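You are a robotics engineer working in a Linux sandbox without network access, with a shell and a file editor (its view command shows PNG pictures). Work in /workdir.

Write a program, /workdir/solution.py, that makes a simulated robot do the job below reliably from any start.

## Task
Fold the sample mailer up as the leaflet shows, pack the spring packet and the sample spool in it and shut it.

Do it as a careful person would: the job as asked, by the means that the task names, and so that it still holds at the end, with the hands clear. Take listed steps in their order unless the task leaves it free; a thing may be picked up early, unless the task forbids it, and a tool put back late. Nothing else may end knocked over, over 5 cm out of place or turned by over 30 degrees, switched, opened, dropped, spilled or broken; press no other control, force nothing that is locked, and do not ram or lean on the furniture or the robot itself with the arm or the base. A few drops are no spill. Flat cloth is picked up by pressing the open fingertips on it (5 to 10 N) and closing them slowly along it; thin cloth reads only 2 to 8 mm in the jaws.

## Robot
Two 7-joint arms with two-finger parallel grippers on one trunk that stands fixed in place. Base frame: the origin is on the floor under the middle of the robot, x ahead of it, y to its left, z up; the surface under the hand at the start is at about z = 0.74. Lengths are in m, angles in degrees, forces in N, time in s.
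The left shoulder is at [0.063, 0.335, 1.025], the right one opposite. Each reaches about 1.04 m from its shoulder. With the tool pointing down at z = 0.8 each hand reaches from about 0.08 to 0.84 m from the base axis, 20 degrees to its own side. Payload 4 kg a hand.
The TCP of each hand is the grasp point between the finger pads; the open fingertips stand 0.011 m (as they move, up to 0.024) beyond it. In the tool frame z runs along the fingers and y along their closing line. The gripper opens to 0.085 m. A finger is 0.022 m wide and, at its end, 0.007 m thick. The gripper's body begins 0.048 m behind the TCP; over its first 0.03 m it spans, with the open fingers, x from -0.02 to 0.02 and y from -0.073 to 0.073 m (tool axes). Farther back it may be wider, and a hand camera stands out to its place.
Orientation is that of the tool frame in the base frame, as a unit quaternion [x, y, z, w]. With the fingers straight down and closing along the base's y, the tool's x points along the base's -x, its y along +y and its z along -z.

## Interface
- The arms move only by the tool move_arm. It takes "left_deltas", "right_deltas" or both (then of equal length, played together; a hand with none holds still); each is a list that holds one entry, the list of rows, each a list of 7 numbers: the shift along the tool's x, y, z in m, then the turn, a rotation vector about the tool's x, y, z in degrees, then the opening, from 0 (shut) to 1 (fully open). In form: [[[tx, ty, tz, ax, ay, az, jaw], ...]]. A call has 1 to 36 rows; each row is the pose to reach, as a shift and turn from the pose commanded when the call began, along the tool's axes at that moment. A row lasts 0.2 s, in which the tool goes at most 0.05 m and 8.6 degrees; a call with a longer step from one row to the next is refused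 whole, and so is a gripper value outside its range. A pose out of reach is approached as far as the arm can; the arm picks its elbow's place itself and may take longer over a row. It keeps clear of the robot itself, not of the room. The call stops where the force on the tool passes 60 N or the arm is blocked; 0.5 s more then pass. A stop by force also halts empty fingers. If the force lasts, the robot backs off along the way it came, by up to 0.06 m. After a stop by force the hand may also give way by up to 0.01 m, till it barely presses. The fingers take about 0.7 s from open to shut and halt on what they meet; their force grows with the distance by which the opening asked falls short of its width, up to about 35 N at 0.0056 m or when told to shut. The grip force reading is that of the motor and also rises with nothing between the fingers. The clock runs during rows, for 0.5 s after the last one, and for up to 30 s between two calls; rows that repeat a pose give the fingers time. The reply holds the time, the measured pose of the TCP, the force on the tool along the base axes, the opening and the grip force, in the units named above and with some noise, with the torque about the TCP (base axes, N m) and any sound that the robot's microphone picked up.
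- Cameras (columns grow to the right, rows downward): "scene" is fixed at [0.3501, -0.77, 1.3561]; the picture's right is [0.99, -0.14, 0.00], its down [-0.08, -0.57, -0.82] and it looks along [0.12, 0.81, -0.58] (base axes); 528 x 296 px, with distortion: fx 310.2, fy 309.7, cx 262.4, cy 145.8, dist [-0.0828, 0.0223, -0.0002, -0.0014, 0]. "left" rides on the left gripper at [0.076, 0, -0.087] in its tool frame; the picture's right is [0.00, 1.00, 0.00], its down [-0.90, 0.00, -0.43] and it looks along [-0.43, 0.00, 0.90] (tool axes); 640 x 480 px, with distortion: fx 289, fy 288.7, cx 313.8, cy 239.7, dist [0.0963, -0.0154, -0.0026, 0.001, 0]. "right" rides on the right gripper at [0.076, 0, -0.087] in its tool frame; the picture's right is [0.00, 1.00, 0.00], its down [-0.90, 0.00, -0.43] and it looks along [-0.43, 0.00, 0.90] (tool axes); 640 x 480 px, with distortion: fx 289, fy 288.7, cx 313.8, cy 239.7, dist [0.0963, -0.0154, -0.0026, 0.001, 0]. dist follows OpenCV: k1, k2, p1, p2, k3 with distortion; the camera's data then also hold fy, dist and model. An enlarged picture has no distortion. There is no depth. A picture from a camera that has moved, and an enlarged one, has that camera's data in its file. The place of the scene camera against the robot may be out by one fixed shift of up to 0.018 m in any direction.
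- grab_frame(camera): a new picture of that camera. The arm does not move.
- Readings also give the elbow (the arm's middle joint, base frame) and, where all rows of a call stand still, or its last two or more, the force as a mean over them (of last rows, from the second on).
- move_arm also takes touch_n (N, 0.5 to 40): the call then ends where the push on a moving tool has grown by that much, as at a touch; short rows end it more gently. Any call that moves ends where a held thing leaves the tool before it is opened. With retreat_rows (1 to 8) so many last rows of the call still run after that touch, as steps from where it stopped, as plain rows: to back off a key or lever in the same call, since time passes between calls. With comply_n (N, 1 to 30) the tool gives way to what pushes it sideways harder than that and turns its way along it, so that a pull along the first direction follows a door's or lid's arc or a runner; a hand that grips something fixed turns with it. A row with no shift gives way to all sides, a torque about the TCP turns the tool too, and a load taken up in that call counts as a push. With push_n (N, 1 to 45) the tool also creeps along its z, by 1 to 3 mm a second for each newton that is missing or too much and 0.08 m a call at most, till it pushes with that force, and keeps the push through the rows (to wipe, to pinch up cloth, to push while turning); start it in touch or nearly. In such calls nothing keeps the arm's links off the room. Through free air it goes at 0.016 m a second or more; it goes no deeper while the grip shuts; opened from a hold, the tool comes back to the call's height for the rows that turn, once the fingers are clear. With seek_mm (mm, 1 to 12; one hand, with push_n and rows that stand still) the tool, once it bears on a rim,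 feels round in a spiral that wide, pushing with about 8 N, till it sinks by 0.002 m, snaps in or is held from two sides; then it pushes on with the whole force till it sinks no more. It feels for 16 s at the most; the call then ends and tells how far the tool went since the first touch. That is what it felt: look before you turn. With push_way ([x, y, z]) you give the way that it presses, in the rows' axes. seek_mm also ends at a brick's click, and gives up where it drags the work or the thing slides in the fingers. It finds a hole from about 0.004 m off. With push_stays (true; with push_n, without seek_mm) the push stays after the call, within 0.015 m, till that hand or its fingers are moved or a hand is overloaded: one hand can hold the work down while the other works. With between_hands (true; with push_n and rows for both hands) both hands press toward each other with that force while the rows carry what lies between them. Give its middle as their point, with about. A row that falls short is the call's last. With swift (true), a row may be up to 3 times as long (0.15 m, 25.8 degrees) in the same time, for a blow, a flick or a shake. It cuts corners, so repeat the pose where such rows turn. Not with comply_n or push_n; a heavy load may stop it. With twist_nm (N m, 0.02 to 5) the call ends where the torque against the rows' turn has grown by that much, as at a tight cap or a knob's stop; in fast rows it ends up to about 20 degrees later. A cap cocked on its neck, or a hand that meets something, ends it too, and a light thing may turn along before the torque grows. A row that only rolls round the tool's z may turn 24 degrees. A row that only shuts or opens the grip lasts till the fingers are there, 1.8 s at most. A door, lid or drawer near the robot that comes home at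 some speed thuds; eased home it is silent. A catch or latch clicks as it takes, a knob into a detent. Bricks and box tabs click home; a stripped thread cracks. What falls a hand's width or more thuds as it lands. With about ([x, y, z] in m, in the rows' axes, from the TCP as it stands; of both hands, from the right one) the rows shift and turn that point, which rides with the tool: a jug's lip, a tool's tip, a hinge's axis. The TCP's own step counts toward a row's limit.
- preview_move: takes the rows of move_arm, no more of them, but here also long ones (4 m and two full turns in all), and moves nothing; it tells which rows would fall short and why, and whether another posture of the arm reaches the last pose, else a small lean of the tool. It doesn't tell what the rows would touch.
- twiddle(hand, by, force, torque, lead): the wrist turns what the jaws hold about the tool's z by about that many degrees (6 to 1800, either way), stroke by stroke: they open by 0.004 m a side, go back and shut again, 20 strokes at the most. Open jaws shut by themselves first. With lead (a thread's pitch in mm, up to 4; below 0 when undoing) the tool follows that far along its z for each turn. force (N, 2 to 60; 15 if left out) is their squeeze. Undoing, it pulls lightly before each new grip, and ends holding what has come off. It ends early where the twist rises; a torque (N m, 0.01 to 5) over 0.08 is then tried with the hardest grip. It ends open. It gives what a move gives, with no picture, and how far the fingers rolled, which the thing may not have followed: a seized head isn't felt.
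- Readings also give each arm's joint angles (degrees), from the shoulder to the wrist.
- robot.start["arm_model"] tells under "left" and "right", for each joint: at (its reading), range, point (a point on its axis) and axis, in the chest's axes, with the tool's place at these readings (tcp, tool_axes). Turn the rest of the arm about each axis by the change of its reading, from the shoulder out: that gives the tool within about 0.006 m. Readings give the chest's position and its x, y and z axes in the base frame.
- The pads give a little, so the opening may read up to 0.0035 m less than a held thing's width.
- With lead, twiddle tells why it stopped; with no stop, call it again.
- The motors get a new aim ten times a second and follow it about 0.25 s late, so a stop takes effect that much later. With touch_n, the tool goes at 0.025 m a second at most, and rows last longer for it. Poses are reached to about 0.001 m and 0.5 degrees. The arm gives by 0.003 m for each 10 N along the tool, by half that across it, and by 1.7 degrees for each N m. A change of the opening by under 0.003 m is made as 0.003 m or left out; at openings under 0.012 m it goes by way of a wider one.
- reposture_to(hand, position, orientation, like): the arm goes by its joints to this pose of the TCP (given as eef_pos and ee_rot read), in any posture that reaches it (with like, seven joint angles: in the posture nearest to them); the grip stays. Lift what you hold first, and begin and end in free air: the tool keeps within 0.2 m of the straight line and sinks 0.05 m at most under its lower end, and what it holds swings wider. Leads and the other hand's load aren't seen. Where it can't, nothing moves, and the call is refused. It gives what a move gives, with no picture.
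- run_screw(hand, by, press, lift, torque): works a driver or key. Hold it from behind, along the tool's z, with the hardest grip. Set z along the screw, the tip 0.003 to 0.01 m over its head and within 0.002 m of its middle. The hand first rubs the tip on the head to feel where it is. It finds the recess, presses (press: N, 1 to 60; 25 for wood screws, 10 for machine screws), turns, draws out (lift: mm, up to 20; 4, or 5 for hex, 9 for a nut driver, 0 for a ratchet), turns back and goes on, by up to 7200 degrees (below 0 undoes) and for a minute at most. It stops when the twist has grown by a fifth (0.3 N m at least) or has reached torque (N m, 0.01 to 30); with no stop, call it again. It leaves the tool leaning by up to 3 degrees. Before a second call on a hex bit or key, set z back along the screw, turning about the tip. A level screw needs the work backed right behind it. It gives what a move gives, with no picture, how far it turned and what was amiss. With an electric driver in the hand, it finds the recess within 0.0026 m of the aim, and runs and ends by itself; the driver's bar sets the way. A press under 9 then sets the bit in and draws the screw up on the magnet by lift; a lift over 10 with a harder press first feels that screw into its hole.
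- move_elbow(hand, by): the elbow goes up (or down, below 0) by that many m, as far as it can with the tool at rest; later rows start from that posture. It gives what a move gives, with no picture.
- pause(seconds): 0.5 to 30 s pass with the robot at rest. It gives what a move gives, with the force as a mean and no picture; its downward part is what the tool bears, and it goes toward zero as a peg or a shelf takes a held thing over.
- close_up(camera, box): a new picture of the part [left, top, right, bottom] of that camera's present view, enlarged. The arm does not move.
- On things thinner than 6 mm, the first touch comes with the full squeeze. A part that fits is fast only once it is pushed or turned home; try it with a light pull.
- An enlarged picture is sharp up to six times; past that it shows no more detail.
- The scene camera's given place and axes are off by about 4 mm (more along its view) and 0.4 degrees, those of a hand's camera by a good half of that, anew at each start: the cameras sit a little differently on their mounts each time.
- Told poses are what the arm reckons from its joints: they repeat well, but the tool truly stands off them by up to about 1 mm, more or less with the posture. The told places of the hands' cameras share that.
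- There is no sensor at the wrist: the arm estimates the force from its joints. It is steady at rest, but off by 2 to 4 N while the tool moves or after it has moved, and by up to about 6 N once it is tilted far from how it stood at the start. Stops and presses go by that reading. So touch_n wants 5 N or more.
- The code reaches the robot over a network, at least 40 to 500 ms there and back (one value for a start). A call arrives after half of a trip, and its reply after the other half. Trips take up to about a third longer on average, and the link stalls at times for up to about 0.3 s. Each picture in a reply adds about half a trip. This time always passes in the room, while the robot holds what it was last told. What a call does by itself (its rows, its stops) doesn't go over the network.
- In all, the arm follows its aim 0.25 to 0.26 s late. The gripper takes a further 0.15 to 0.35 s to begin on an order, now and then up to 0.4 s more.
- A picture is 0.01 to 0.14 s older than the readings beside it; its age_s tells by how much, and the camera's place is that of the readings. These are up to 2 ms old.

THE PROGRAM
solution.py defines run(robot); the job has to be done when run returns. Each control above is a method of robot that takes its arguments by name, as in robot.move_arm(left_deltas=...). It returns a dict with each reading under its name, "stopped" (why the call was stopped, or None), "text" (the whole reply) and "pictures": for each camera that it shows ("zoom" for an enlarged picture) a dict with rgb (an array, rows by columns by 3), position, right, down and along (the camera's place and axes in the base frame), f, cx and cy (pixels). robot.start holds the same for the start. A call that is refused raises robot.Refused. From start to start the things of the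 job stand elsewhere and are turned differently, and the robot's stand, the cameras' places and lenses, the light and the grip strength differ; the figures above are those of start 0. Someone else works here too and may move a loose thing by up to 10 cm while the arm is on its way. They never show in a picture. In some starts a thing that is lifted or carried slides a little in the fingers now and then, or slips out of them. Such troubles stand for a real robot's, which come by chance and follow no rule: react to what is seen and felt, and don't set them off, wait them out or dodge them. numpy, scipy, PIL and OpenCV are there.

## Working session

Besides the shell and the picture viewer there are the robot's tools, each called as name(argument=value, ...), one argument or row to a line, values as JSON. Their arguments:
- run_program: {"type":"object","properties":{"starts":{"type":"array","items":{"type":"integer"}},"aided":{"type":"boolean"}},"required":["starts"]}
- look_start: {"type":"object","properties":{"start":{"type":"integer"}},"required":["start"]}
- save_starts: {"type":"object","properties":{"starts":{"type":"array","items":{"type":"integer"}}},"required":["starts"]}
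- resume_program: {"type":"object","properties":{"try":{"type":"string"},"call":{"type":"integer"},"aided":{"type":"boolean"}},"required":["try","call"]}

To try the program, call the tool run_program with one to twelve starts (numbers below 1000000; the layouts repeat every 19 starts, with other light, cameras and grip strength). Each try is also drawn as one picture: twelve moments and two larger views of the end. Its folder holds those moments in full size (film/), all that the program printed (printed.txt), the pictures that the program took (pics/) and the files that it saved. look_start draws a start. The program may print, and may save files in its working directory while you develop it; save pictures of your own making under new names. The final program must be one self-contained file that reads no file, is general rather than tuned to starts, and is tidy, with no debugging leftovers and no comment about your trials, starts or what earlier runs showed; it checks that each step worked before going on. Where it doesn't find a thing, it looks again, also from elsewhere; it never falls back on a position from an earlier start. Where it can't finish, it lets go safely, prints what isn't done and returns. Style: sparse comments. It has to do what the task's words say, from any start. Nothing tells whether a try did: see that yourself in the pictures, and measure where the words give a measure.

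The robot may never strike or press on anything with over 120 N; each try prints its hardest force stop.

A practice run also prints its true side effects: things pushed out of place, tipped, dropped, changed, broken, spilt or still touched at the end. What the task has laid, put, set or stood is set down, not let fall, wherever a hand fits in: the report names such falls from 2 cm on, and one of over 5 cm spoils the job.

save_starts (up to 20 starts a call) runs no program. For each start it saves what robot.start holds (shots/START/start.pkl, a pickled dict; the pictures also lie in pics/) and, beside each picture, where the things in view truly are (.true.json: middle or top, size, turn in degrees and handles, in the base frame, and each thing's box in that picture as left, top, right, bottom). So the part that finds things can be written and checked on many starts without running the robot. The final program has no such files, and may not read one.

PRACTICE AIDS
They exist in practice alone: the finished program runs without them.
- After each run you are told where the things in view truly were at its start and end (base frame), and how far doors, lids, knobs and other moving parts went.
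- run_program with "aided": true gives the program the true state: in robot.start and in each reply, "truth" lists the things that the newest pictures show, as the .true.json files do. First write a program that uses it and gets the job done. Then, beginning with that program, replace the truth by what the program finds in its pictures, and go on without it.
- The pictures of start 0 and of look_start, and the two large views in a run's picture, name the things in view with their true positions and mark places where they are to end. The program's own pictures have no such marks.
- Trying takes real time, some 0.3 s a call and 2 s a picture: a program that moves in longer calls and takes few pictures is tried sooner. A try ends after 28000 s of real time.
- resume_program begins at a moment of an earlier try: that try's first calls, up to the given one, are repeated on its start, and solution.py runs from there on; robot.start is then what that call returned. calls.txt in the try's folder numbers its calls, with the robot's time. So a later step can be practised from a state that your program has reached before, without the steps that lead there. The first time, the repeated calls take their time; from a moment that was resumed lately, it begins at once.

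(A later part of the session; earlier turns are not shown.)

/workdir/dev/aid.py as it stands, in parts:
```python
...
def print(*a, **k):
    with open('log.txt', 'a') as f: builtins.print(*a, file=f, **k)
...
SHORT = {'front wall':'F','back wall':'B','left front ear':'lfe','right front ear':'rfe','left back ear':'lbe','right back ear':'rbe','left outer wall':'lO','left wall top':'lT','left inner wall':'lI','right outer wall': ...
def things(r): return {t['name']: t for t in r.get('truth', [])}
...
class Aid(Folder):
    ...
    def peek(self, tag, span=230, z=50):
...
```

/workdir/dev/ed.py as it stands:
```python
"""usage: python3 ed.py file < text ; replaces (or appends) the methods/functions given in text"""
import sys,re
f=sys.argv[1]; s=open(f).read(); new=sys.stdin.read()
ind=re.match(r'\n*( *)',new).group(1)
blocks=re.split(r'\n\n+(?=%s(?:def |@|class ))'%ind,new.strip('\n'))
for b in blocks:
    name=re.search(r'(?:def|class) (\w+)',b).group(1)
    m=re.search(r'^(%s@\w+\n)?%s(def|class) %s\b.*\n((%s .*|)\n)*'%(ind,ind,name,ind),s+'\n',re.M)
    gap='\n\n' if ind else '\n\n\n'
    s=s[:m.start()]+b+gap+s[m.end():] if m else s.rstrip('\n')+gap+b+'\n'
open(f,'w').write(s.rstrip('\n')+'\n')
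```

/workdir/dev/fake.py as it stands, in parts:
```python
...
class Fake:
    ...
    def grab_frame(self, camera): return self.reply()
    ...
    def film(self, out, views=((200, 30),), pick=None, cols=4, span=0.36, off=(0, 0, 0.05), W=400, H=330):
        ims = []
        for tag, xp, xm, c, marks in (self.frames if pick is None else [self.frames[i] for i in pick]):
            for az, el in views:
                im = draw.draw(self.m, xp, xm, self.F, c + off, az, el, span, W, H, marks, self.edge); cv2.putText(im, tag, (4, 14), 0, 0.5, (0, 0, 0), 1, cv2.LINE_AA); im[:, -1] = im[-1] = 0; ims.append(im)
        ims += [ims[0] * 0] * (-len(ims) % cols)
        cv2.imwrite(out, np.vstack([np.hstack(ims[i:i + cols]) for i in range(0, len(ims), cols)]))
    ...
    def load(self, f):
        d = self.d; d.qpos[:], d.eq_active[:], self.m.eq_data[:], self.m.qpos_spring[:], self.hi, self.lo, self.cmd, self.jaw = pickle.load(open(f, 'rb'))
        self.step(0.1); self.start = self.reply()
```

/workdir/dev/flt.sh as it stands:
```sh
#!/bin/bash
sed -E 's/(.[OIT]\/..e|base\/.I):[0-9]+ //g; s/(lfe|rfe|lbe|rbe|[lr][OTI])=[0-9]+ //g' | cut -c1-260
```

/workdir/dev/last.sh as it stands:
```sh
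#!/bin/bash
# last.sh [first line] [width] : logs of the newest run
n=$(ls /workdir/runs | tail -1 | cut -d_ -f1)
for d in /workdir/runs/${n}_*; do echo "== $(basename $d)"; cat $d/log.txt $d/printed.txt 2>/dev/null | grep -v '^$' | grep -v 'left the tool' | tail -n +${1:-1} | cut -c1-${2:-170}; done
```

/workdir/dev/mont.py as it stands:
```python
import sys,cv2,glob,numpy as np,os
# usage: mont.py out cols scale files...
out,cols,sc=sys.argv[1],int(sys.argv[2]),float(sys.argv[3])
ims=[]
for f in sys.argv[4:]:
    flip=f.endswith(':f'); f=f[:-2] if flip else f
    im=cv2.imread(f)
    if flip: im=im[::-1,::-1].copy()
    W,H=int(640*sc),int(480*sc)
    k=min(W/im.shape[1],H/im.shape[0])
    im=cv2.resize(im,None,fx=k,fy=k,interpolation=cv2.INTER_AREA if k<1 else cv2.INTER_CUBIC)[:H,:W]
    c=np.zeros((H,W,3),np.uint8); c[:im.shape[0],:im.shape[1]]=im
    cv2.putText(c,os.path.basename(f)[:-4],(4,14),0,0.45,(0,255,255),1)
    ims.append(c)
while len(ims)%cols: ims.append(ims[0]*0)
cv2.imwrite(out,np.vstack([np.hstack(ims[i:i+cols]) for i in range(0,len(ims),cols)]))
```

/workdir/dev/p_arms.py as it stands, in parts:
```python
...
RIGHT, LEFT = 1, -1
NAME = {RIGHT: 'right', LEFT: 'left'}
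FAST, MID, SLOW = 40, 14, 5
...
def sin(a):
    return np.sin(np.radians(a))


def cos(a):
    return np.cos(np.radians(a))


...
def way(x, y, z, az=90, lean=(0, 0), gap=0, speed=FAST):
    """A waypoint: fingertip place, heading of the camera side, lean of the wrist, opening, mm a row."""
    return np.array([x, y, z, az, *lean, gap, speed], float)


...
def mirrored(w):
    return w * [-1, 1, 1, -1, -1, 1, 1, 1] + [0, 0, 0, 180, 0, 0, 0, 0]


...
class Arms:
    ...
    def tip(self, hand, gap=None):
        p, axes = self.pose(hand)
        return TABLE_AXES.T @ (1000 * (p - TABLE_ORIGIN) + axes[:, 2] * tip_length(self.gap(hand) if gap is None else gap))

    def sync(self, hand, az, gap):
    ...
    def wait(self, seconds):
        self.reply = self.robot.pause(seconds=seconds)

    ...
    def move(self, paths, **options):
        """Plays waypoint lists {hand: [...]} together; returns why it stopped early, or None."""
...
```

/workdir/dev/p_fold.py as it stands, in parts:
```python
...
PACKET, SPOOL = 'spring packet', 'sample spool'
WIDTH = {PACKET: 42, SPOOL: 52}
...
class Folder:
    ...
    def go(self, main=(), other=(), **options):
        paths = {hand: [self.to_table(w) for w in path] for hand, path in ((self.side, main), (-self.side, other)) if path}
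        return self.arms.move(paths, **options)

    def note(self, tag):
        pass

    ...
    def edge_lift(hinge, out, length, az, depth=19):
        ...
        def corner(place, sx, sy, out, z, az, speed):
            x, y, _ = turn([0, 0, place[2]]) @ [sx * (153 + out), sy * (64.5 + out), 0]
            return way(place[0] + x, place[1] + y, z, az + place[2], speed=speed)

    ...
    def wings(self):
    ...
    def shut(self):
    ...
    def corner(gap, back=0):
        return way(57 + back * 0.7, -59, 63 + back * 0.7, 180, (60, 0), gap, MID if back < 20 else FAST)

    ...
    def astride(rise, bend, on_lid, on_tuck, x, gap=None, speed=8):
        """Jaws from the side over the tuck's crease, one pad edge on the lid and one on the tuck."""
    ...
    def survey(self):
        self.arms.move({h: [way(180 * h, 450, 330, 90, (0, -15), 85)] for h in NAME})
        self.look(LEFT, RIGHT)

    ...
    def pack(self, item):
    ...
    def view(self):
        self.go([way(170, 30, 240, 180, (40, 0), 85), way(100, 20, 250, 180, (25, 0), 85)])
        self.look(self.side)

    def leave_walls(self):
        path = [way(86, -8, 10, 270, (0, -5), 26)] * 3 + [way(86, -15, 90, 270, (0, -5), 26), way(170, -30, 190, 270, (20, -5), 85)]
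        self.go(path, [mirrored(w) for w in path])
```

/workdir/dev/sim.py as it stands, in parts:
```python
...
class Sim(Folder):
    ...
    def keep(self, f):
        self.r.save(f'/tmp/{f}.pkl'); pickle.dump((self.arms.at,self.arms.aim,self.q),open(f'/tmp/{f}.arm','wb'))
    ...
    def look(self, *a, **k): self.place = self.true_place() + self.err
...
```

```bash
cd /workdir/dev; python3 ed.py p_fold.py <<'EOF'
    @staticmethod
    def press(x, y, az, lean, depth, top=90, drag=(0, 0)):
        low = 3 + 11 * sin(np.hypot(*lean))
        return [way(x, y, top, az, lean, 85), way(x, y, low + 6, az, lean, 85),
                way(x + drag[0], y + drag[1], low - depth, az, lean, 85, 8)]

    def front_wall(self):
        ready, lift = self.edge_lift((-30, -56.5), (0, -1), 63, 270)
        self.go(self.press(-30, 22, 90, (0, 22), 24, drag=(4, -6)), ready)
        self.go(other=lift)
        self.note('lifted')
        self.go(other=[way(-30, y, z, 270, (0, -18), speed=v) for y, z, v in ((-132, 5, MID), (-110, 18, 8), (-72, 34, MID))]
                + [self.on_wall(-1, 120), self.on_wall(-1, 148, speed=8), self.on_wall(-1, 148, sink=5)])
        self.arms.wait(12)
        self.note('over')
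        self.go(other=[self.on_wall(-1, a) for a in (120, 95, 70)] + [way(-30, -110, 85, 270, (0, -18))])
        self.note('front')

    def back_wall(self):
        ready, lift = self.edge_lift((0, 229.2), (0, 1), 57, 90)
        self.go(ready)
        self.go(other=[way(0, 60, 110, 270, (0, -18), 85)] + self.press(0, 145, 270, (0, -28), 23, 50, drag=(4, 6)))
        self.go(lift)
        self.note('tuck')
        self.go([way(0, 315, 45, 90), way(0, 262, 45, 180, gap=70), way(0, 262, 2, 180, gap=70, speed=MID),
                 way(0, 247, 4, 180, gap=70, speed=8), way(0, 232, 20, 180, gap=70, speed=8),
                 way(0, 229, 27, 180, gap=20), way(0, 229, 27, 180), way(0, 229, 27, 180)])
        self.note('pinched')
        self.go(other=[way(0, 145, 25, 270, (0, -28), 85, MID)] + self.press(0, 0, 270, (0, -15), 17, 25))

        def swing(angle, gap=0, up=0):
            return way(0, 56.5 + 174.5 * cos(angle), 27 + up + 174.5 * sin(angle), 180, gap=gap, speed=25)
        self.go([swing(a) for a in (10, 20, 30, 40, 50, 60, 70, 80, 70, 60, 50, 42)])
        self.note('raised')
        self.go(other=[way(0, 0, 30, 270, (0, -15), 85, MID), way(0, 0, 75, 270, (0, -15), 85)] + self.press(-192, 0, 180, (-8, 0), 24, 75))
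        self.go([swing(42, 60), swing(42, 60, 40), way(0, 290, 185, 180, (0, 25)), way(-25, 280, 65, 180, (0, 55))]
                + [self.on_wall(1, *k, speed=16) for k in ((28, 150, 55, 10), (50, 135, 55, 10), (70, 110, 50, 10), (90, 80, 45, 8), (120, 52, 30))]
                + [self.on_wall(1, 146, speed=8), self.on_wall(1, 148, sink=10, speed=5)])
        self.arms.wait(20)
        self.note('over')
        self.go([self.on_wall(1, 120, 52, 30), self.on_wall(1, 90, 70, 45, 10), self.on_wall(1, 50, 120, 55)])
        self.note('back')

    @staticmethod
    def on_wall(end, angle, s=52, lean=18, off=5, sink=0, speed=MID):
        return way(-25, end * (56.5 + s * cos(angle) + off * sin(angle)), 1.4 + s * sin(angle) - off * cos(angle) - sink,
                   225 - 45 * end, (0, end * lean), speed=speed)

    def tuck(self):
        def at(y, z, x=40, speed=8):
            return way(x, y, z, 55, (69, -48), 0, speed)
        on_edge = [at(69.5 - 57 * sin(k), 181 + 57 * cos(k)) for k in (35, 50, 70, 90)]
        on_face = [at(47 + give - 42 * sin(k), 181 + 42 * cos(k)) for k, give in ((110, 0), (130, 3), (150, 8), (168, 16))]
        self.go([way(170, -40, 230, 120, (70, -20)), at(36, 245, speed=FAST)] + on_edge + on_face)
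        self.arms.wait(6)
        self.note('tuck')
        self.go(on_face[2::-1] + [at(-25, 175, speed=MID), way(150, -40, 170, 120, (75, -20), 44)])
EOF
sed -i '/^OVERBEND/d' p_fold.py
cat > t5.py <<'EOF'
exec(open('sim.py').read())
S=Sim('two',mu_card=0.6,mu_pad=float(sys.argv[1])); S.side=LEFT; S.leave_walls(); S.look(); S.note('left'); S.side=RIGHT; S.wings(); S.view(); S.keep('wings'); S.shut()
S.r.film('/tmp/f.png',views=((140,20),),span=0.45,off=(0,0.0,0.09),cols=4,W=400,H=280,pick=[1,2,5,6,7,8,9,10])
EOF
tail -3 t3.py; time python3 t5.py 0.5 | ./flt.sh
```

```text
exec(open('sim.py').read())
Fake.walls=eval(sys.argv[2]) if sys.argv[2:] else (87,87)
S=Sim('turned',mu_card=0.6,mu_pad=0.9); S.place=WORK+(eval(sys.argv[1]) if sys.argv[1:] else 0); S.first_side(); S.keep('one'); S.second_side(); S.keep('two')
left t=3 F=87 B=87 K=44 off [0. 0. 0.] tilt 0 peak 4 hands 38 arms 77 LOCKLOCK 
      now | was lO/L.a_pad:8 lI/L.b_pad:8 rO/R.b_pad:34 rI/R.a_pad:33
tuck t=21 F=89 B=82 L=-7 K=150 off [-0.1 -1.4 -0.3] tilt 1 peak 6 hands 999 arms 476 LOCKLOCK 
      now F/R.a_pad:34 F/R.b_pad:33 K/L.a_pad:4 | was K/L.b_finger:4
wing t=33 F=90 B=88 L=2 lW=180 K=78 off [ 0.8 -1.8 -0.8] tilt 2 peak 12 hands 999 arms 569 LOCKLOCK {'left': (0, [-54, 88, -69, 140, 25, -25, 2])}
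      now F/R.a_pad:34 F/R.b_pad:34 L/L.a_pad:17 L/L.b_pad:18 lW/L.a_pad:18 lW/L.b_pad:16 | was K/L.a_pad:4 lW/L.a_finger:5
one wing t=39 F=90 B=87 lW=94 K=78 off [ 0.2 -2.5  0. ] tilt 0 peak 2 hands 999 arms 595 LOCKLOCK 
      now F/L.a_pad:34 F/L.b_pad:34 F/R.a_pad:34 F/R.b_pad:34 | was L/L.b_pad:3 lW/L.a_pad:3
wing t=48 F=90 B=88 L=2 lW=94 rW=180 K=78 off [-0.5 -1.7  0.8] tilt 3 peak 9 hands 999 arms 595 LOCKLOCK 
      now F/L.a_pad:34 F/L.b_pad:34 L/R.a_pad:19 L/R.b_pad:17 rW/R.a_pad:15 rW/R.b_pad:18 | was rW/R.b_finger:4
half t=59 F=90 B=91 L=31 lW=94 rW=94 K=93 off [-0.1 -0.9 -0.1] tilt 0 peak 4 hands 999 arms 568 LOCKLOCK 
      now F/L.a_pad:34 F/L.b_pad:33 B/lT:2 B/rT:2 L/R.a_pad:3 K/R.b_pad:2 | was rW/R.b_pad:3
free t=61 F=90 B=91 L=31 lW=94 rW=94 K=93 off [-0.1 -0.9 -0.1] tilt 0 peak 3 hands 999 arms 637 LOCKLOCK 
      now B/lT:2 B/rT:2 L/R.a_pad:2 K/R.b_pad:2 | was 
in t=64 F=90 B=91 L=68 lW=94 rW=94 K=110 off [-1.3  2.1  0.3] tilt 0 peak 9 hands 999 arms 708 LOCKLOCK 
      now B/lT:1 B/rT:1 L/R.a_pad:5 K/R.b_pad:4 | was L/R.a_pad:11 K/R.b_pad:8
held t=69 F=90 B=91 L=72 lW=94 rW=94 K=103 off [-2.   4.7  2. ] tilt 0 peak 4 hands 66 arms 515 LOCKLOCK 
      now F/K:1 B/lT:1 B/rT:1 L/L.a_pad:1 L/L.b_pad:1 | was L/R.a_pad:5 K/R.b_pad:4 L/L.b_pad:4
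pressed t=72 F=89 B=91 L=91 lW=94 rW=94 K=88 off [-2.   4.7  2. ] tilt 0 peak 8 hands 999 arms 573 LOCKLOCK 
      now K/base:5 F/K:1 B/lT:1 B/rT:1 L/L.b_pad:8 | was L/L.a_pad:4
end t=75 F=89 B=91 L=71 lW=94 rW=94 K=102 off [-1.9  4.2  2. ] tilt 0 peak 2 hands 999 arms 574 LOCKLOCK 
      now F/K:1 | was L/L.b_pad:2
real	0m7.669s
user	0m7.503s
sys	0m0.170s
```

```bash
cd /workdir/dev; sed -i 's/((110, 0), (130, 3), (150, 8), (168, 16))/((110, 0), (130, 4), (150, 12), (168, 28))/' p_fold.py; python3 t5.py 0.9 | ./flt.sh | sed -n 3,6p; sed -n 80,86p ../runs/036_start9/calls.txt; cat > e13.py <<'EOF'


def run(robot):
    S = Aid(robot); A = S.arms
    A.sync(RIGHT, 270, 85); A.sync(LEFT, -90, 85)
    S.look(LEFT, RIGHT); S.side = LEFT
    old = S.note
    def note(tag):
        old(tag); th = things(A.reply)
        if tag in ('picked', 'lowered', 'packed'): print('    ', [(th[n]['centre'], th[n].get('tilt')) for n in WIDTH if n in th], A.tip(LEFT), A.tip(RIGHT))
    S.note = note
    S.pack(SPOOL); S.pack(PACKET); S.look(LEFT, RIGHT); S.note('packed')
    S.wings(); S.view(); S.peek('wings', 230, 90)
    S.note = lambda tag: (setattr(S, 'note', old), S.peek(tag, 160, 80), setattr(S, 'note', n2)); n2 = S.note
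    S.shut(); S.survey()
EOF
cat p_arms.py p_fold.py aid.py e13.py > ../solution.py
```

```text
tuck t=21 F=89 B=81 L=-10 K=156 off [-0.1 -1.3 -0.3] tilt 1 peak 6 hands 999 arms 476 LOCKLOCK 
      now F/R.a_pad:34 F/R.b_pad:33 K/L.a_pad:5 | was K/L.b_finger:4
wing t=33 F=90 B=89 lW=180 K=81 off [ 2.2 -1.4 -1. ] tilt 1 peak 7 hands 999 arms 568 LOCKLOCK {'left': (0, [-54, 88, -68, 140, 26, -25, 2])}
      now F/R.a_pad:34 F/R.b_pad:34 L/L.a_pad:17 L/L.b_pad:18 lW/L.a_pad:17 lW/L.b_pad:15 | was K/L.a_pad:5 K/L.b_finger:2 lW/L.a_finger:5
80 270.0 s move_arm
81 270.8 s move_arm
82 273.6 s move_arm
83 273.6 s grab_frame
84 273.8 s grab_frame
85 276.8 s move_arm
86 276.8 s grab_frame
```

resume_program(
  try="036_start9",
  call=84,
  aided=true,
)

```text
start 9: the program ran to its end; ended at 400 s after 47 calls; force stops 0; side effects: none; picture: runs/038_start9/film.png
truly, at the start (base frame, m): sample mailer middle [0.615, -0.087, 0.741], turned 114.0 degrees; spring packet middle [0.459, -0.356, 0.749], turned -21.0 degrees; sample mailer inside top [0.611, -0.089, 0.743], turned 114.0 degrees; sample spool middle [0.446, 0.083, 0.749], turned -117.0 degrees; sample mailer left lid wing middle [0.497, -0.254, 0.741], turned to 0.0 degrees (shut 90.0, open 0.0); sample mailer left back ear middle [0.582, -0.227, 0.741], turned to 0.0 degrees (shut 90.0, open 0.0); sample mailer left inner wall middle [0.693, -0.265, 0.741], turned to 0.0 degrees (shut 90.0, open 0.0); sample mailer left wall top middle [0.679, -0.233, 0.741], turned to 0.0 degrees (shut 90.0, open 0.0); sample mailer left outer wall middle [0.665, -0.201, 0.741], turned to -0.0 degrees (shut 90.0, open 0.0); sample mailer lid middle [0.455, -0.158, 0.741], turned to -0.0 degrees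 (shut 90.0, open 0.0); sample mailer tuck flap middle [0.379, -0.191, 0.741], turned to -0.0 degrees (shut 90.0, open 0.0); sample mailer back wall middle [0.534, -0.123, 0.741], turned to -0.0 degrees (shut 90.0, open 0.0); sample mailer right inner wall middle [0.536, 0.09, 0.741], turned to 0.0 degrees (shut 90.0, open 0.0); sample mailer right wall top middle [0.55, 0.059, 0.741], turned to 0.0 degrees (shut 90.0, open 0.0); sample mailer right back ear middle [0.489, -0.017, 0.741], turned to 0.0 degrees (shut 90.0, open 0.0); sample mailer right outer wall middle [0.564, 0.027, 0.741], turned to -0.0 degrees (shut 90.0, open 0.0)
truly, at the end (base frame, m): sample mailer middle [0.498, 0.005, 0.741], turned -79.0 degrees; spring packet middle [0.506, -0.032, 0.752], turned 8.0 degrees; sample mailer inside top [0.502, 0.006, 0.743], turned -79.0 degrees; sample spool middle [0.521, 0.139, 0.749], turned -100.0 degrees; sample mailer left lid wing middle [0.481, 0.084, 0.821], turned to 93.0 degrees (shut 90.0, open 0.0); sample mailer right lid wing middle [0.511, -0.074, 0.821], turned to 94.1 degrees (shut 90.0, open 0.0); sample mailer left wall top middle [0.481, 0.093, 0.805], turned to 80.4 degrees (shut 90.0, open 0.0); sample mailer tuck flap middle [0.455, -0.003, 0.849], turned to 98.0 degrees (shut 90.0, open 0.0); sample mailer right wall top middle [0.515, -0.084, 0.805], turned to 83.4 degrees (shut 90.0, open 0.0); sample mailer lid middle [0.51, 0.007, 0.839], turned to 50.0 degrees (shut 90.0, open 0.0); sample mailer left outer wall middle [0.481, 0.097, 0.773], turned to 89.6 degrees (shut 90.0, open 0.0); sample mailer left inner wall middle [0.482, 0.09, 0.775], turned to 98.8 degrees (shut 90.0, open 0.0); sample mailer right front ear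 middle [0.484, -0.09, 0.772], turned to 89.5 degrees (shut 90.0, open 0.0); sample mailer right outer wall middle [0.516, -0.087, 0.773], turned to 89.6 degrees (shut 90.0, open 0.0); sample mailer right inner wall middle [0.514, -0.08, 0.774], turned to 95.9 degrees (shut 90.0, open 0.0); sample mailer front wall middle [0.442, -0.006, 0.773], turned to 89.4 degrees (shut 90.0, open 0.0)
truly, parts that move: sample mailer left lid wing turns from 90 (shut) to 0 (open) degrees: 0 at the start, 0 to 172 on the way, 93 at the end; sample mailer left back ear turns from 90 (shut) to 0 (open) degrees: 0 at the start, -25.9 to 167.8 on the way, 89.5 at the end; sample mailer left inner wall turns from 90 (shut) to 0 (open) degrees: 0 at the start, -1.5 to 99.1 on the way, 98.8 at the end; sample mailer left wall top turns from 90 (shut) to 0 (open) degrees: 0 at the start, -1.6 to 99.1 on the way, 80.4 at the end; sample mailer left outer wall turns from 90 (shut) to 0 (open) degrees: -0 at the start, -1.9 to 90.4 on the way, 89.6 at the end; sample mailer lid turns from 90 (shut) to 0 (open) degrees: -0 at the start, -14.1 to 91.5 on the way, 50 at the end; sample mailer tuck flap turns from 90 (shut) to 0 (open) degrees: -0 at the start, -0 to 165 on the way, 98 at the end; sample mailer back wall turns from 90 (shut) to 0 (open) degrees: -0 at the start, -0 to 147 on the way, 91.2 at the end
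```

```bash
cd /workdir; dev/last.sh 1; d=runs/$(ls runs | tail -1); python3 dev/mont.py /tmp/m.png 3 0.7 $d/pics/*zoom.png
```

```text
== 038_start9
picked t=280 F=89 B=89 rfe=90 rbe=90 lT=80 rO=90 rT=84 rI=96 K=38 off [0. 0. 0.]  FL 1 1 0 FR 0 -1 0 g 46.4 85.0
     [([0.5, -0.449, 0.749], 0), ([0.504, 0.366, 0.749], 0)] [-449.6  500.1    5.4] [169.8 473.3 190.1]
lowered t=287 lfe=90 lbe=90 lO=90 lI=99 off [ 7.3  6.5 -3.7]  FL 1 0 0 FR 0 -1 0 g 46.4 85.0
     [([0.5, -0.449, 0.749], 0), ([0.521, 0.139, 0.749], 0)] [-34.4 506.1  12.4] [169.8 473.3 190.1]
picked t=299 K=35 off [0. 0. 0.]  FL 1 -1 -1 FR 0 -1 -2 g 84.7 41.0
     [([0.5, -0.448, 0.751], 0), ([0.521, 0.139, 0.749], 0)] [-202.1  469.4  129.5] [448.5 499.7   6.7]
lowered t=306 L=-1 off [-0.4  3.4  1.7]  FL 1 0 -1 FR 1 0 2 g 84.7 41.0
     [([0.511, -0.037, 0.758], 11), ([0.521, 0.139, 0.749], 0)] [-202.1  469.4  129.5] [ 37.7 511.2  13.8]
packed t=309  off [0. 0. 0.]  FL 1 -1 0 FR 0 0 -1 g 84.7 85.0
     [([0.512, -0.038, 0.752], 0), ([0.521, 0.139, 0.749], 0)] [-201.4  469.1  129.6] [199.7 464.6 130. ]
tuck t=334 L=-14 K=165 off [ 0.3 -0.2 -1. ]  FL 3 -2 6 FR -1 1 2 g 0.0 2.7
wing t=348 L=-1 lW=172 K=98 off [ 0.3  0.1 -1. ] tilt 1 FL 0 -3 4 FR 1 0 2 g 6.8 3.0
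one wing t=356 lW=93 off [-0.3 -1.9 -0.4]  FL -2 0 3 FR 1 -2 0 g 2.7 2.7
wing t=366 rW=172 off [-0.6  0.3  1. ] tilt 1 FL -4 1 4 FR 2 -5 2 g 2.7 6.8
wings t=371 rW=94 off [0.3 0.  0. ]  FL -2 0 4 FR 2 0 1 g 2.7 85.0
half t=378 F=91 L=29 off [ 0.8 -3.2 -1.6]  FL -2 -2 4 FR 1 1 4 g 3.0 47.5
free t=381 B=91 L=26 K=104 off [ 0.5 -7.6 -1.9]  FL -1 -1 2 FR 0 -1 3 g 0.0 47.5
in t=385 L=66 K=131 off [ -3.7 -14.4   7.1]  FL 0 -1 2 FR 1 -2 3 g 0.0 36.9
held t=391 L=70 K=104 off [ -7.1 -10.4  12.5]  FL 0 0 3 FR 0 -2 -1 g 0.0 49.8
pressed t=393 F=90 L=92 K=98 off [-6.9 -9.6 12.3]  FL -3 -2 14 FR 0 -2 0 g 0.0 49.8
end t=396 L=50 off [ -7.3 -10.4  12.8]  FL 1 -2 2 FR 1 -3 -1 g 0.0 49.8
```

View /tmp/m.png

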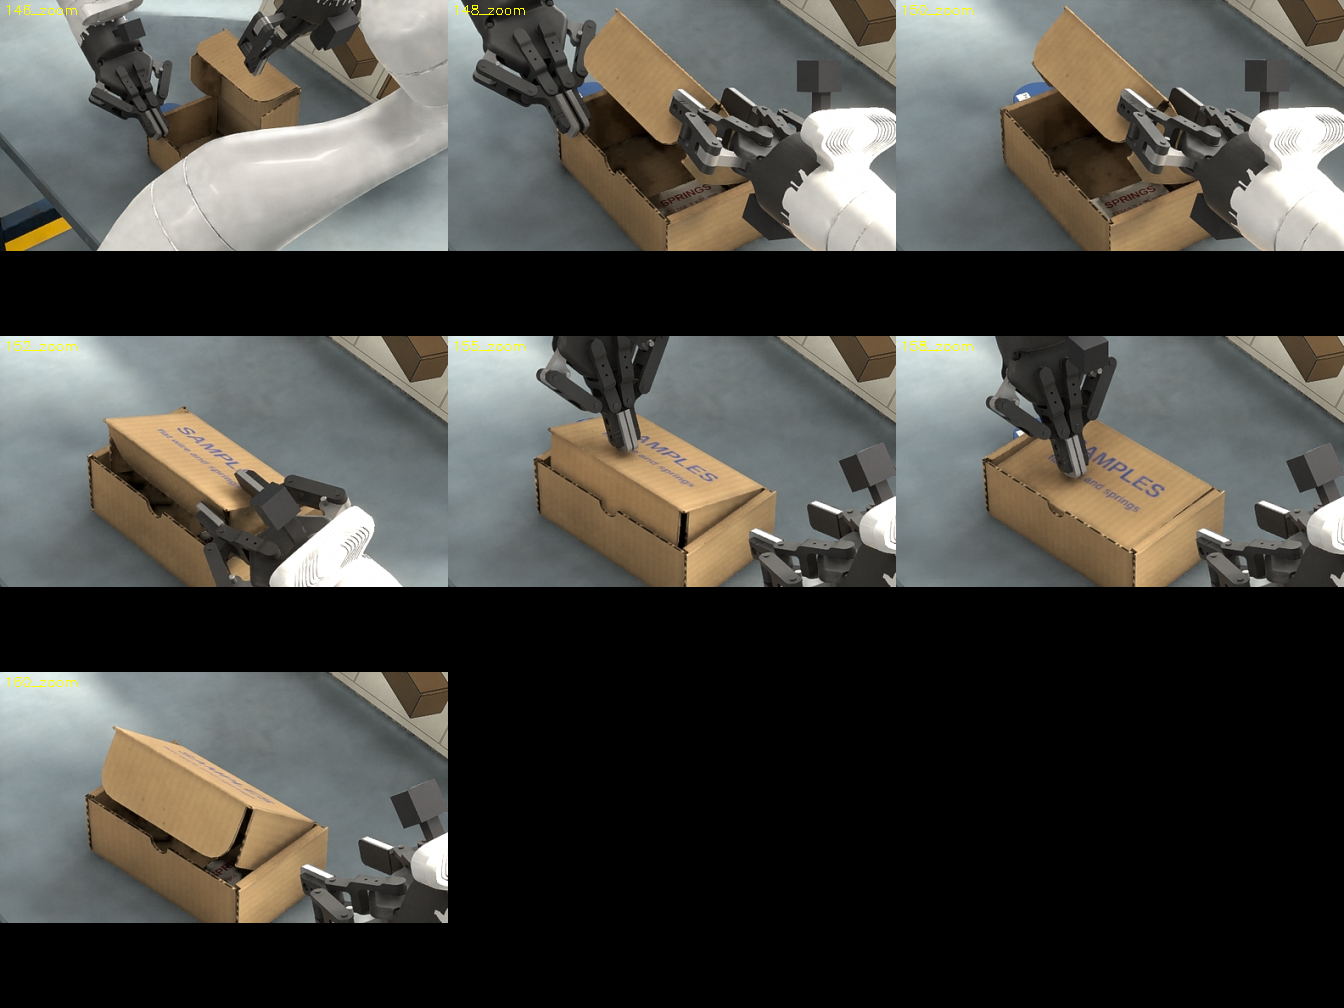

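```bash
cd /workdir; tail -24 runs/038_start9/calls.txt | tr '\n' ';'
```

```text
108 355.5 s move_arm;109 358.9 s move_arm;110 365.6 s move_arm;111 369.1 s move_arm;112 371.3 s move_arm;113 371.4 s grab_frame;114 371.5 s grab_frame;115 371.7 s close_up;116 378.2 s move_arm;117 378.3 s close_up;118 381.2 s move_arm;119 381.3 s close_up;120 385.1 s move_arm;121 385.1 s close_up;122 388.4 s move_arm;123 390.8 s move_arm;124 390.9 s close_up;125 393.3 s move_arm;126 393.4 s close_up;127 396.2 s move_arm;128 396.3 s close_up;129 400.1 s move_arm;130 400.2 s grab_frame;131 400.3 s grab_frame;
```

```bash
cd /workdir/dev
sed -i 's/((110, 0), (130, 4), (150, 12), (168, 28))/((110, 0), (125, 3), (138, 7))/' p_fold.py; cat > e13.py <<'EOF'


def run(robot):
    S = Aid(robot); A = S.arms
    A.sync(RIGHT, 270, 85); A.sync(LEFT, -90, 85)
    S.look(LEFT, RIGHT); S.side = RIGHT
    old = S.note
    A.move({h: [way(200 * h, 470, 130, 90 + 180 * h, (10 * h, -10), 85)] for h in NAME})
    S.wings(); S.view(); S.peek('wings', 230, 90)
    S.note = lambda tag: (setattr(S, 'note', old), S.peek(tag, 160, 80), setattr(S, 'note', n2)); n2 = S.note
    def at(rise, bend, x=52, gap=None, speed=8): return S.astride(rise, bend, 35, 25, x, gap, speed)
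    def push(z, speed=FAST): return way(-20, -30, z, 0, (-25, 0), 0, speed)
    S.go([way(170, 30, 240, 180, (50, 0), 60), at(98, 75, 160, speed=FAST), at(98, 75, speed=FAST), at(85, 75), at(70, 80), at(55, 85)]); S.note('half')
    S.go(other=[mirrored(w) for w in [S.corner(14)] * 3 + [S.corner(14, 15), S.corner(14, 20) + [60, 0, 15, 0, 0, 0, 0, 0]]] + [way(-150, -60, 160, 0, (-45, 0))])
    S.go([at(45, 100), at(36, 118), at(28, 118, speed=4), at(20, 110, speed=4)]); S.note('in')
    S.go(other=[push(140), push(96, 8)])
    S.go([at(20, 110, gap=50), at(20, 110, 100, 50, MID), way(190, -20, 150, 180, (70, 0), 50)]); S.note('held')
    for z in (66, 60, 45):
        S.go(other=[push(z, 4)]); A.wait(3); S.note(f'pressed {z}')
        S.go(other=[push(85, 4)]); S.note('lifted')
    S.go(other=[push(150)]); S.note('end')
EOF
cat p_arms.py p_fold.py aid.py e13.py > ../solution.py
```

```text
(no output)
```

resume_program(
  try="036_start9",
  call=84,
  aided=true,
)

```text
start 9: the program ran to its end; ended at 389 s after 44 calls; force stops 0; side effects: none; picture: runs/039_start9/film.png
truly, at the start (base frame, m): sample mailer middle [0.615, -0.087, 0.741], turned 114.0 degrees; spring packet middle [0.459, -0.356, 0.749], turned -21.0 degrees; sample mailer inside top [0.611, -0.089, 0.743], turned 114.0 degrees; sample spool middle [0.446, 0.083, 0.749], turned -117.0 degrees; sample mailer left lid wing middle [0.497, -0.254, 0.741], turned to 0.0 degrees (shut 90.0, open 0.0); sample mailer left back ear middle [0.582, -0.227, 0.741], turned to 0.0 degrees (shut 90.0, open 0.0); sample mailer left inner wall middle [0.693, -0.265, 0.741], turned to 0.0 degrees (shut 90.0, open 0.0); sample mailer left wall top middle [0.679, -0.233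, 0.741], turned to 0.0 degrees (shut 90.0, open 0.0); sample mailer left outer wall middle [0.665, -0.201, 0.741], turned to -0.0 degrees (shut 90.0, open 0.0); sample mailer lid middle [0.455, -0.158, 0.741], turned to -0.0 degrees (shut 90.0, open 0.0); sample mailer tuck flap middle [0.379, -0.191, 0.741], turned to -0.0 degrees (shut 90.0, open 0.0); sample mailer back wall middle [0.534, -0.123, 0.741], turned to -0.0 degrees (shut 90.0, open 0.0); sample mailer right inner wall middle [0.536, 0.09, 0.741], turned to 0.0 degrees (shut 90.0, open 0.0); sample mailer right wall top middle [0.55, 0.059, 0.741], turned to 0.0 degrees (shut 90.0, open 0.0); sample mailer right back ear middle [0.489, -0.017, 0.741], turned to 0.0 degrees (shut 90.0, open 0.0); sample mailer right outer wall middle [0.564, 0.027, 0.741], turned to -0.0 degrees (shut 90.0, open 0.0)
truly, at the end (base frame, m): sample mailer middle [0.504, 0.007, 0.741], turned -86.0 degrees; spring packet middle [0.5, -0.449, 0.749], turned 0.0 degrees; sample mailer inside top [0.508, 0.007, 0.743], turned -86.0 degrees; sample spool middle [0.5, 0.451, 0.749], turned -117.0 degrees; sample mailer lid middle [0.504, 0.007, 0.81], turned to 83.7 degrees (shut 90.0, open 0.0); sample mailer left wall top middle [0.497, 0.097, 0.805], turned to 80.4 degrees (shut 90.0, open 0.0); sample mailer tuck flap middle [0.45, 0.003, 0.787], turned to 95.3 degrees (shut 90.0, open 0.0); sample mailer left lid wing middle [0.496, 0.084, 0.787], turned to 100.9 degrees (shut 90.0, open 0.0); sample mailer front wall middle [0.447, 0.003, 0.773], turned to 89.4 degrees (shut 90.0, open 0.0); sample mailer left inner wall middle [0.497, 0.093, 0.775], turned to 98.9 degrees (shut 90.0, open 0.0); sample mailer right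 wall top middle [0.51, -0.083, 0.805], turned to 83.4 degrees (shut 90.0, open 0.0); sample mailer left outer wall middle [0.497, 0.1, 0.773], turned to 89.6 degrees (shut 90.0, open 0.0); sample mailer right lid wing middle [0.507, -0.071, 0.787], turned to 101.0 degrees (shut 90.0, open 0.0); sample mailer back wall middle [0.559, 0.011, 0.773], turned to 90.9 degrees (shut 90.0, open 0.0); sample mailer right front ear middle [0.478, -0.085, 0.772], turned to 89.5 degrees (shut 90.0, open 0.0); sample mailer right outer wall middle [0.51, -0.087, 0.773], turned to 89.6 degrees (shut 90.0, open 0.0)
truly, parts that move: sample mailer left lid wing turns from 90 (shut) to 0 (open) degrees: 0 at the start, 0 to 172 on the way, 100.9 at the end; sample mailer left back ear turns from 90 (shut) to 0 (open) degrees: 0 at the start, 0 to 89.5 on the way, 89.5 at the end; sample mailer left inner wall turns from 90 (shut) to 0 (open) degrees: 0 at the start, 0 to 98.9 on the way, 98.9 at the end; sample mailer left wall top turns from 90 (shut) to 0 (open) degrees: 0 at the start, 0 to 80.4 on the way, 80.4 at the end; sample mailer left outer wall turns from 90 (shut) to 0 (open) degrees: -0 at the start, -0 to 89.6 on the way, 89.6 at the end; sample mailer lid turns from 90 (shut) to 0 (open) degrees: -0 at the start, -1.3 to 91.5 on the way, 83.7 at the end; sample mailer tuck flap turns from 90 (shut) to 0 (open) degrees: -0 at the start, -0 to 141.5 on the way, 95.3 at the end; sample mailer back wall turns from 90 (shut) to 0 (open) degrees: -0 at the start, -0 to 91.2 on the way, 90.9 at the end
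```

```bash
cd /workdir; dev/last.sh 1; d=runs/$(ls runs | tail -1); python3 dev/mont.py /tmp/m.png 3 0.7 $d/pics/*zoom.png
```

```text
== 039_start9
tuck t=299 F=90 lbe=90 rbe=90 lO=90 lT=80 lI=99 rO=90 rT=84 rI=96 L=-1 K=142 off [-0.3 -1.9 -0.4]  FL 3 -1 7 FR 0 -1 -1 g 0.0 2.7
wing t=315 lW=172 K=84 off [-0.4  0.1 -1. ] tilt 1 FL 0 -3 4 FR 2 1 1 g 7.2 2.7
one wing t=322 B=89 lW=101 off [-0.7 -1.6 -0.1]  FL -1 0 2 FR 1 -1 0 g 2.7 2.7
wing t=337 rW=172 off [-0.6 -0.1  1. ] tilt 2 FL -2 1 3 FR 2 -4 0 g 3.0 6.8
wings t=343 rW=101 off [-0.2  0.   0. ] tilt 1 FL 0 -1 3 FR 0 0 0 g 2.7 85.0
half t=349 F=91 L=28 K=100 off [-0.5 -2.8 -1.6]  FL -1 -2 4 FR 2 1 3 g 3.0 47.1
in t=356 B=91 L=68 K=115 off [-2.6 -0.6  0.4]  FL 0 0 2 FR 0 -1 3 g 0.0 38.4
held t=363 L=73 K=103 off [-4.6  3.6  2.9]  FL -1 0 2 FR 1 -2 1 g 0.0 50.5
pressed 66 t=369 F=89 L=91 K=88 off [-4.6  3.8  2.9]  FL -2 0 5 FR 1 -2 1 g 0.0 50.5
lifted t=370  off [-4.6  3.8  2.9]  FL 0 -1 1 FR 1 -2 1 g 0.0 50.5
pressed 60 t=376  off [-3.6  4.6  2.9]  FL -3 -3 16 FR 1 -2 1 g 0.0 50.5
lifted t=378 L=85 K=94 off [-3.6  4.6  2.9]  FL 0 -1 2 FR 1 -2 1 g 0.0 50.5
pressed 45 t=385 L=92 K=88 off [-4.6  4.4  2.7]  FL -8 -8 44 FR 1 -2 1 g 0.0 50.5
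lifted t=388 rfe=90 L=84 K=95 off [-4.6  4.4  2.7]  FL 0 0 2 FR 1 -2 1 g 0.0 50.5
end t=389  off [-4.6  4.4  2.7]  FL 0 -2 1 FR 1 -2 1 g 0.0 50.5
```

```bash
cd /workdir/dev
sed -i 's/((110, 0), (125, 3), (138, 7))/((100, 0), (106, 0), (112, 1))/; s/self.arms.wait(6)/self.arms.wait(2)/' p_fold.py; cat > e13.py <<'EOF'


def run(robot):
    S = Aid(robot); A = S.arms
    A.sync(RIGHT, 270, 85); A.sync(LEFT, -90, 85)
    S.look(LEFT, RIGHT); S.side = RIGHT
    old = S.note
    def B(tag):
        th = things(robot.grab_frame(camera='right')); print(tag, *[f"{v}={th['sample mailer '+k]['now']}" for k, v in SHORT.items() if v in ('F','B','L','K') and 'sample mailer '+k in th], end=' | ')
    A.move({h: [way(200 * h, 470, 130, 90 + 180 * h, (10 * h, -10), 85)] for h in NAME})
    S.wings(); S.view(); S.peek('wings', 230, 90)
    S.note = lambda tag: (setattr(S, 'note', old), S.peek(tag, 160, 80), setattr(S, 'note', n2)); n2 = S.note
    def at(rise, bend, x=52, gap=None, speed=8): return S.astride(rise, bend, 35, 25, x, gap, speed)
    def push(z, speed=FAST): return way(-20, -30, z, 0, (-25, 0), 0, speed)
    S.go([way(170, 30, 240, 180, (50, 0), 60), at(98, 55, 160, speed=FAST), at(98, 55, speed=FAST), at(85, 60), at(70, 70), at(55, 85)]); S.note('half')
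    S.go(other=[mirrored(w) for w in [S.corner(14)] * 3 + [S.corner(14, 15), S.corner(14, 20) + [60, 0, 15, 0, 0, 0, 0, 0]]] + [way(-150, -60, 160, 0, (-45, 0))])
    S.go([at(45, 100), at(36, 118), at(28, 118, speed=4), at(20, 110, speed=4)]); S.note('in')
    S.go(other=[push(140), push(96, 8)])
    S.go([at(20, 110, gap=50), at(20, 110, 100, 50, MID), way(190, -20, 150, 180, (70, 0), 50)]); S.note('held')
    for z in (86, 80, 74, 70, 66, 66):
        S.go(other=[push(z, 3)]); A.wait(3); B(f'pressed {z}')
        S.go(other=[push(z + 16, 2)]); B('lifted'); A.wait(4); B('later'); print()
    S.go(other=[push(65, 3)]); A.wait(25); B('long'); S.go(other=[push(75, 1), push(150)]); B('lifted'); A.wait(25); B('later')
EOF
cat p_arms.py p_fold.py aid.py e13.py > ../solution.py
```

```text
(no output)
```

resume_program(
  try="036_start9",
  call=84,
  aided=true,
)

```text
start 9: the program ran to its end; ended at 488 s after 75 calls; force stops 0; side effects: none; picture: runs/040_start9/film.png
truly, at the start (base frame, m): sample mailer middle [0.615, -0.087, 0.741], turned 114.0 degrees; spring packet middle [0.459, -0.356, 0.749], turned -21.0 degrees; sample mailer inside top [0.611, -0.089, 0.743], turned 114.0 degrees; sample spool middle [0.446, 0.083, 0.749], turned -117.0 degrees; sample mailer left lid wing middle [0.497, -0.254, 0.741], turned to 0.0 degrees (shut 90.0, open 0.0); sample mailer left back ear middle [0.582, -0.227, 0.741], turned to 0.0 degrees (shut 90.0, open 0.0); sample mailer left inner wall middle [0.693, -0.265, 0.741], turned to 0.0 degrees (shut 90.0, open 0.0); sample mailer left wall top middle [0.679, -0.233, 0.741], turned to 0.0 degrees (shut 90.0, open 0.0); sample mailer left outer wall middle [0.665, -0.201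, 0.741], turned to -0.0 degrees (shut 90.0, open 0.0); sample mailer lid middle [0.455, -0.158, 0.741], turned to -0.0 degrees (shut 90.0, open 0.0); sample mailer tuck flap middle [0.379, -0.191, 0.741], turned to -0.0 degrees (shut 90.0, open 0.0); sample mailer back wall middle [0.534, -0.123, 0.741], turned to -0.0 degrees (shut 90.0, open 0.0); sample mailer right inner wall middle [0.536, 0.09, 0.741], turned to 0.0 degrees (shut 90.0, open 0.0); sample mailer right wall top middle [0.55, 0.059, 0.741], turned to 0.0 degrees (shut 90.0, open 0.0); sample mailer right back ear middle [0.489, -0.017, 0.741], turned to 0.0 degrees (shut 90.0, open 0.0); sample mailer right outer wall middle [0.564, 0.027, 0.741], turned to -0.0 degrees (shut 90.0, open 0.0)
truly, at the end (base frame, m): sample mailer middle [0.504, 0.005, 0.741], turned -86.0 degrees; spring packet middle [0.5, -0.449, 0.749], turned 0.0 degrees; sample mailer inside top [0.508, 0.005, 0.743], turned -86.0 degrees; sample spool middle [0.5, 0.451, 0.749], turned -117.0 degrees; sample mailer lid middle [0.505, 0.005, 0.802], turned to 91.4 degrees (shut 90.0, open 0.0); sample mailer left wall top middle [0.499, 0.095, 0.805], turned to 80.4 degrees (shut 90.0, open 0.0); sample mailer front wall middle [0.448, 0.001, 0.773], turned to 89.4 degrees (shut 90.0, open 0.0); sample mailer tuck flap middle [0.451, 0.002, 0.772], turned to 88.1 degrees (shut 90.0, open 0.0); sample mailer left lid wing middle [0.501, 0.082, 0.779], turned to 100.9 degrees (shut 90.0, open 0.0); sample mailer left inner wall middle [0.499, 0.091, 0.775], turned to 98.9 degrees (shut 90.0, open 0.0); sample mailer right wall top middle [0.51, -0.085, 0.805], turned to 83.4 degrees (shut 90.0, open 0.0); sample mailer left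 outer wall middle [0.499, 0.098, 0.773], turned to 89.6 degrees (shut 90.0, open 0.0); sample mailer back wall middle [0.56, 0.008, 0.773], turned to 91.0 degrees (shut 90.0, open 0.0); sample mailer right outer wall middle [0.51, -0.088, 0.773], turned to 89.6 degrees (shut 90.0, open 0.0); sample mailer right lid wing middle [0.51, -0.075, 0.779], turned to 93.5 degrees (shut 90.0, open 0.0); sample mailer right inner wall middle [0.51, -0.081, 0.774], turned to 95.9 degrees (shut 90.0, open 0.0)
truly, parts that move: sample mailer left lid wing turns from 90 (shut) to 0 (open) degrees: 0 at the start, 0 to 172 on the way, 100.9 at the end; sample mailer left back ear turns from 90 (shut) to 0 (open) degrees: 0 at the start, 0 to 89.5 on the way, 89.5 at the end; sample mailer left inner wall turns from 90 (shut) to 0 (open) degrees: 0 at the start, 0 to 98.9 on the way, 98.9 at the end; sample mailer left wall top turns from 90 (shut) to 0 (open) degrees: 0 at the start, 0 to 80.4 on the way, 80.4 at the end; sample mailer left outer wall turns from 90 (shut) to 0 (open) degrees: -0 at the start, -0 to 89.6 on the way, 89.6 at the end; sample mailer lid turns from 90 (shut) to 0 (open) degrees: -0 at the start, -1.4 to 91.4 on the way, 91.4 at the end; sample mailer tuck flap turns from 90 (shut) to 0 (open) degrees: -0 at the start, -0 to 113.3 on the way, 88.1 at the end; sample mailer back wall turns from 90 (shut) to 0 (open) degrees: -0 at the start, -0 to 91.2 on the way, 91 at the end
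```

```bash
cd /workdir; dev/last.sh 1; d=runs/$(ls runs | tail -1); python3 dev/mont.py /tmp/m.png 3 0.7 $d/pics/*zoom.png
```

```text
== 040_start9
tuck t=294 F=90 rbe=90 lO=90 lT=80 lI=99 rO=90 rT=84 rI=96 L=5 K=113 off [-0.6 -1.6 -0.1]  FL 3 0 7 FR 0 -1 0 g 0.0 2.7
wing t=310 lbe=90 L=-1 lW=172 K=63 off [-0.4  0.1 -1. ] tilt 1 FL -1 -2 4 FR 1 0 2 g 6.8 3.0
one wing t=318 B=89 lW=101 off [-0.7 -2.2  0.2]  FL 0 0 4 FR 2 -2 1 g 2.7 2.7
wing t=328 rW=172 off [-0.6 -0.1  1. ] tilt 1 FL -1 2 3 FR 0 -4 0 g 3.0 6.8
wings t=335 rW=94 off [0. 0. 0.] tilt 1 FL 0 0 3 FR 1 0 0 g 2.7 85.0
half t=343 L=34 K=90 off [-0.7 -1.1 -0.6]  FL 1 0 3 FR 0 -1 5 g 2.7 46.4
in t=349 B=91 L=71 K=103 off [-0.8  6.4  2.3]  FL -1 -2 3 FR 1 -3 0 g 0.0 36.9
held t=354 L=74 K=102 off [-1.6  5.8  2.5]  FL 0 0 2 FR -2 -1 0 g 0.0 50.2
pressed 86 F=89.8 B=91.2 L=79.3 K=98.8 | lifted F=89.8 B=91.2 L=79.3 K=98.8 | later F=89.8 B=91.2 L=79.3 K=98.8 | 
pressed 80 F=89.7 B=91.2 L=83.1 K=95.9 | lifted F=89.7 B=91.2 L=83.1 K=95.9 | later F=89.7 B=91.2 L=83.1 K=95.9 | 
pressed 74 F=89.5 B=91.0 L=86.6 K=92.9 | lifted F=89.5 B=91.0 L=86.6 K=92.8 | later F=89.5 B=91.0 L=86.6 K=92.8 | 
pressed 70 F=89.4 B=91.0 L=89.5 K=90.2 | lifted F=89.4 B=91.0 L=89.5 K=90.1 | later F=89.4 B=91.0 L=89.5 K=90.1 | 
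pressed 66 F=89.4 B=91.0 L=91.4 K=88.1 | lifted F=89.4 B=91.0 L=91.4 K=88.1 | later F=89.4 B=91.0 L=91.4 K=88.1 | 
pressed 66 F=89.4 B=91.0 L=91.4 K=88.1 | lifted F=89.4 B=91.0 L=91.4 K=88.1 | later F=89.4 B=91.0 L=91.4 K=88.1 | 
long F=89.4 B=91.0 L=91.4 K=88.1 | lifted F=89.4 B=91.0 L=91.4 K=88.1 | later F=89.4 B=91.0 L=91.4 K=88.1 | 
```

```bash
cd /workdir/dev
cp p_fold.py p_fold_v3.py; cd ..; python3 - <<'EOF'
import json,glob,numpy as np
for s in range(19):
    T={}
    for f in glob.glob(f'shots/{s}/pics/*.true.json'):
        d=json.load(open(f)); d=d if isinstance(d,list) else d.get('things',d)
        for t in d: T[t['name']]=t
    g=lambda n:(f"({-T[n]['centre'][1]*1000:.0f},{T[n]['centre'][0]*1000:.0f},z{T[n]['centre'][2]*1000:.0f},{(T[n]['yaw']+90+180)%360-180:.0f})" if n in T else '-')
    print(s,'M',g('sample mailer'),'P',g('spring packet'),'S',g('sample spool'),'L',g('leaflet'), T['leaflet'].get('size') if s==0 else '', [n for n in T if 'mailer' not in n and n not in('leaflet','spring packet','sample spool')])
EOF
cat dev/kin.py
```

```text
class Kin:
    def __init__(self, model, chest):
        self.at = np.array(model['at']); self.lim = np.array(model['range'])
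        self.pt = np.array(model['point']) + chest
        self.ax = np.array([unit(a) for a in model['axis']])
        self.tcp = np.array(model['tcp']) + chest
        self.R = Rot.from_matrix(np.array(model['tool_axes']).T).as_matrix()
        self.K = np.array([np.cross(np.eye(3), a) for a in self.ax]); self.KK = self.K @ self.K
    def fk(self, q):
        t = np.radians(q - self.at)[:, None, None]
        turns = np.eye(3) + np.sin(t) * self.K + (1 - np.cos(t)) * self.KK
        R, o = np.eye(3), np.zeros(3); P, X = np.empty((7, 3)), np.empty((7, 3))
        for i in range(7):
            P[i] = R @ self.pt[i] + o; X[i] = R @ self.ax[i]
            R = R @ turns[i]; o = P[i] - R @ self.pt[i]
        p = R @ self.tcp + o
        return p, R @ self.R, np.vstack([np.cross(X, p - P).T, X.T]), P
    def ik(self, p, R, q, n=40):
        q = np.array(q, float); mid = self.lim.mean(1); half = (self.lim[:, 1] - self.lim[:, 0]) / 2
        for i in range(n):
            p1, R1, J, _ = self.fk(q)
            e = np.r_[p - p1, Rot.from_matrix(R @ R1.T).as_rotvec()]
            if i > 2 and np.abs(e).max() < 1e-4: break
            Ji = J.T @ np.linalg.inv(J @ J.T + 1e-4 * np.eye(6))
            u = (q - mid) / half
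            d = np.degrees(Ji @ e - (np.eye(7) - Ji @ J) @ (0.1 * u ** 9))
            q = np.clip(q + d * min(1, 15 / np.abs(d).max()), self.lim[:, 0], self.lim[:, 1])
        return q, np.linalg.norm(e[:3]) * 1000 + np.degrees(np.linalg.norm(e[3:]))Traceback (most recent call last):
  File "<stdin>", line 8, in <module>
KeyError: 'leaflet'
```

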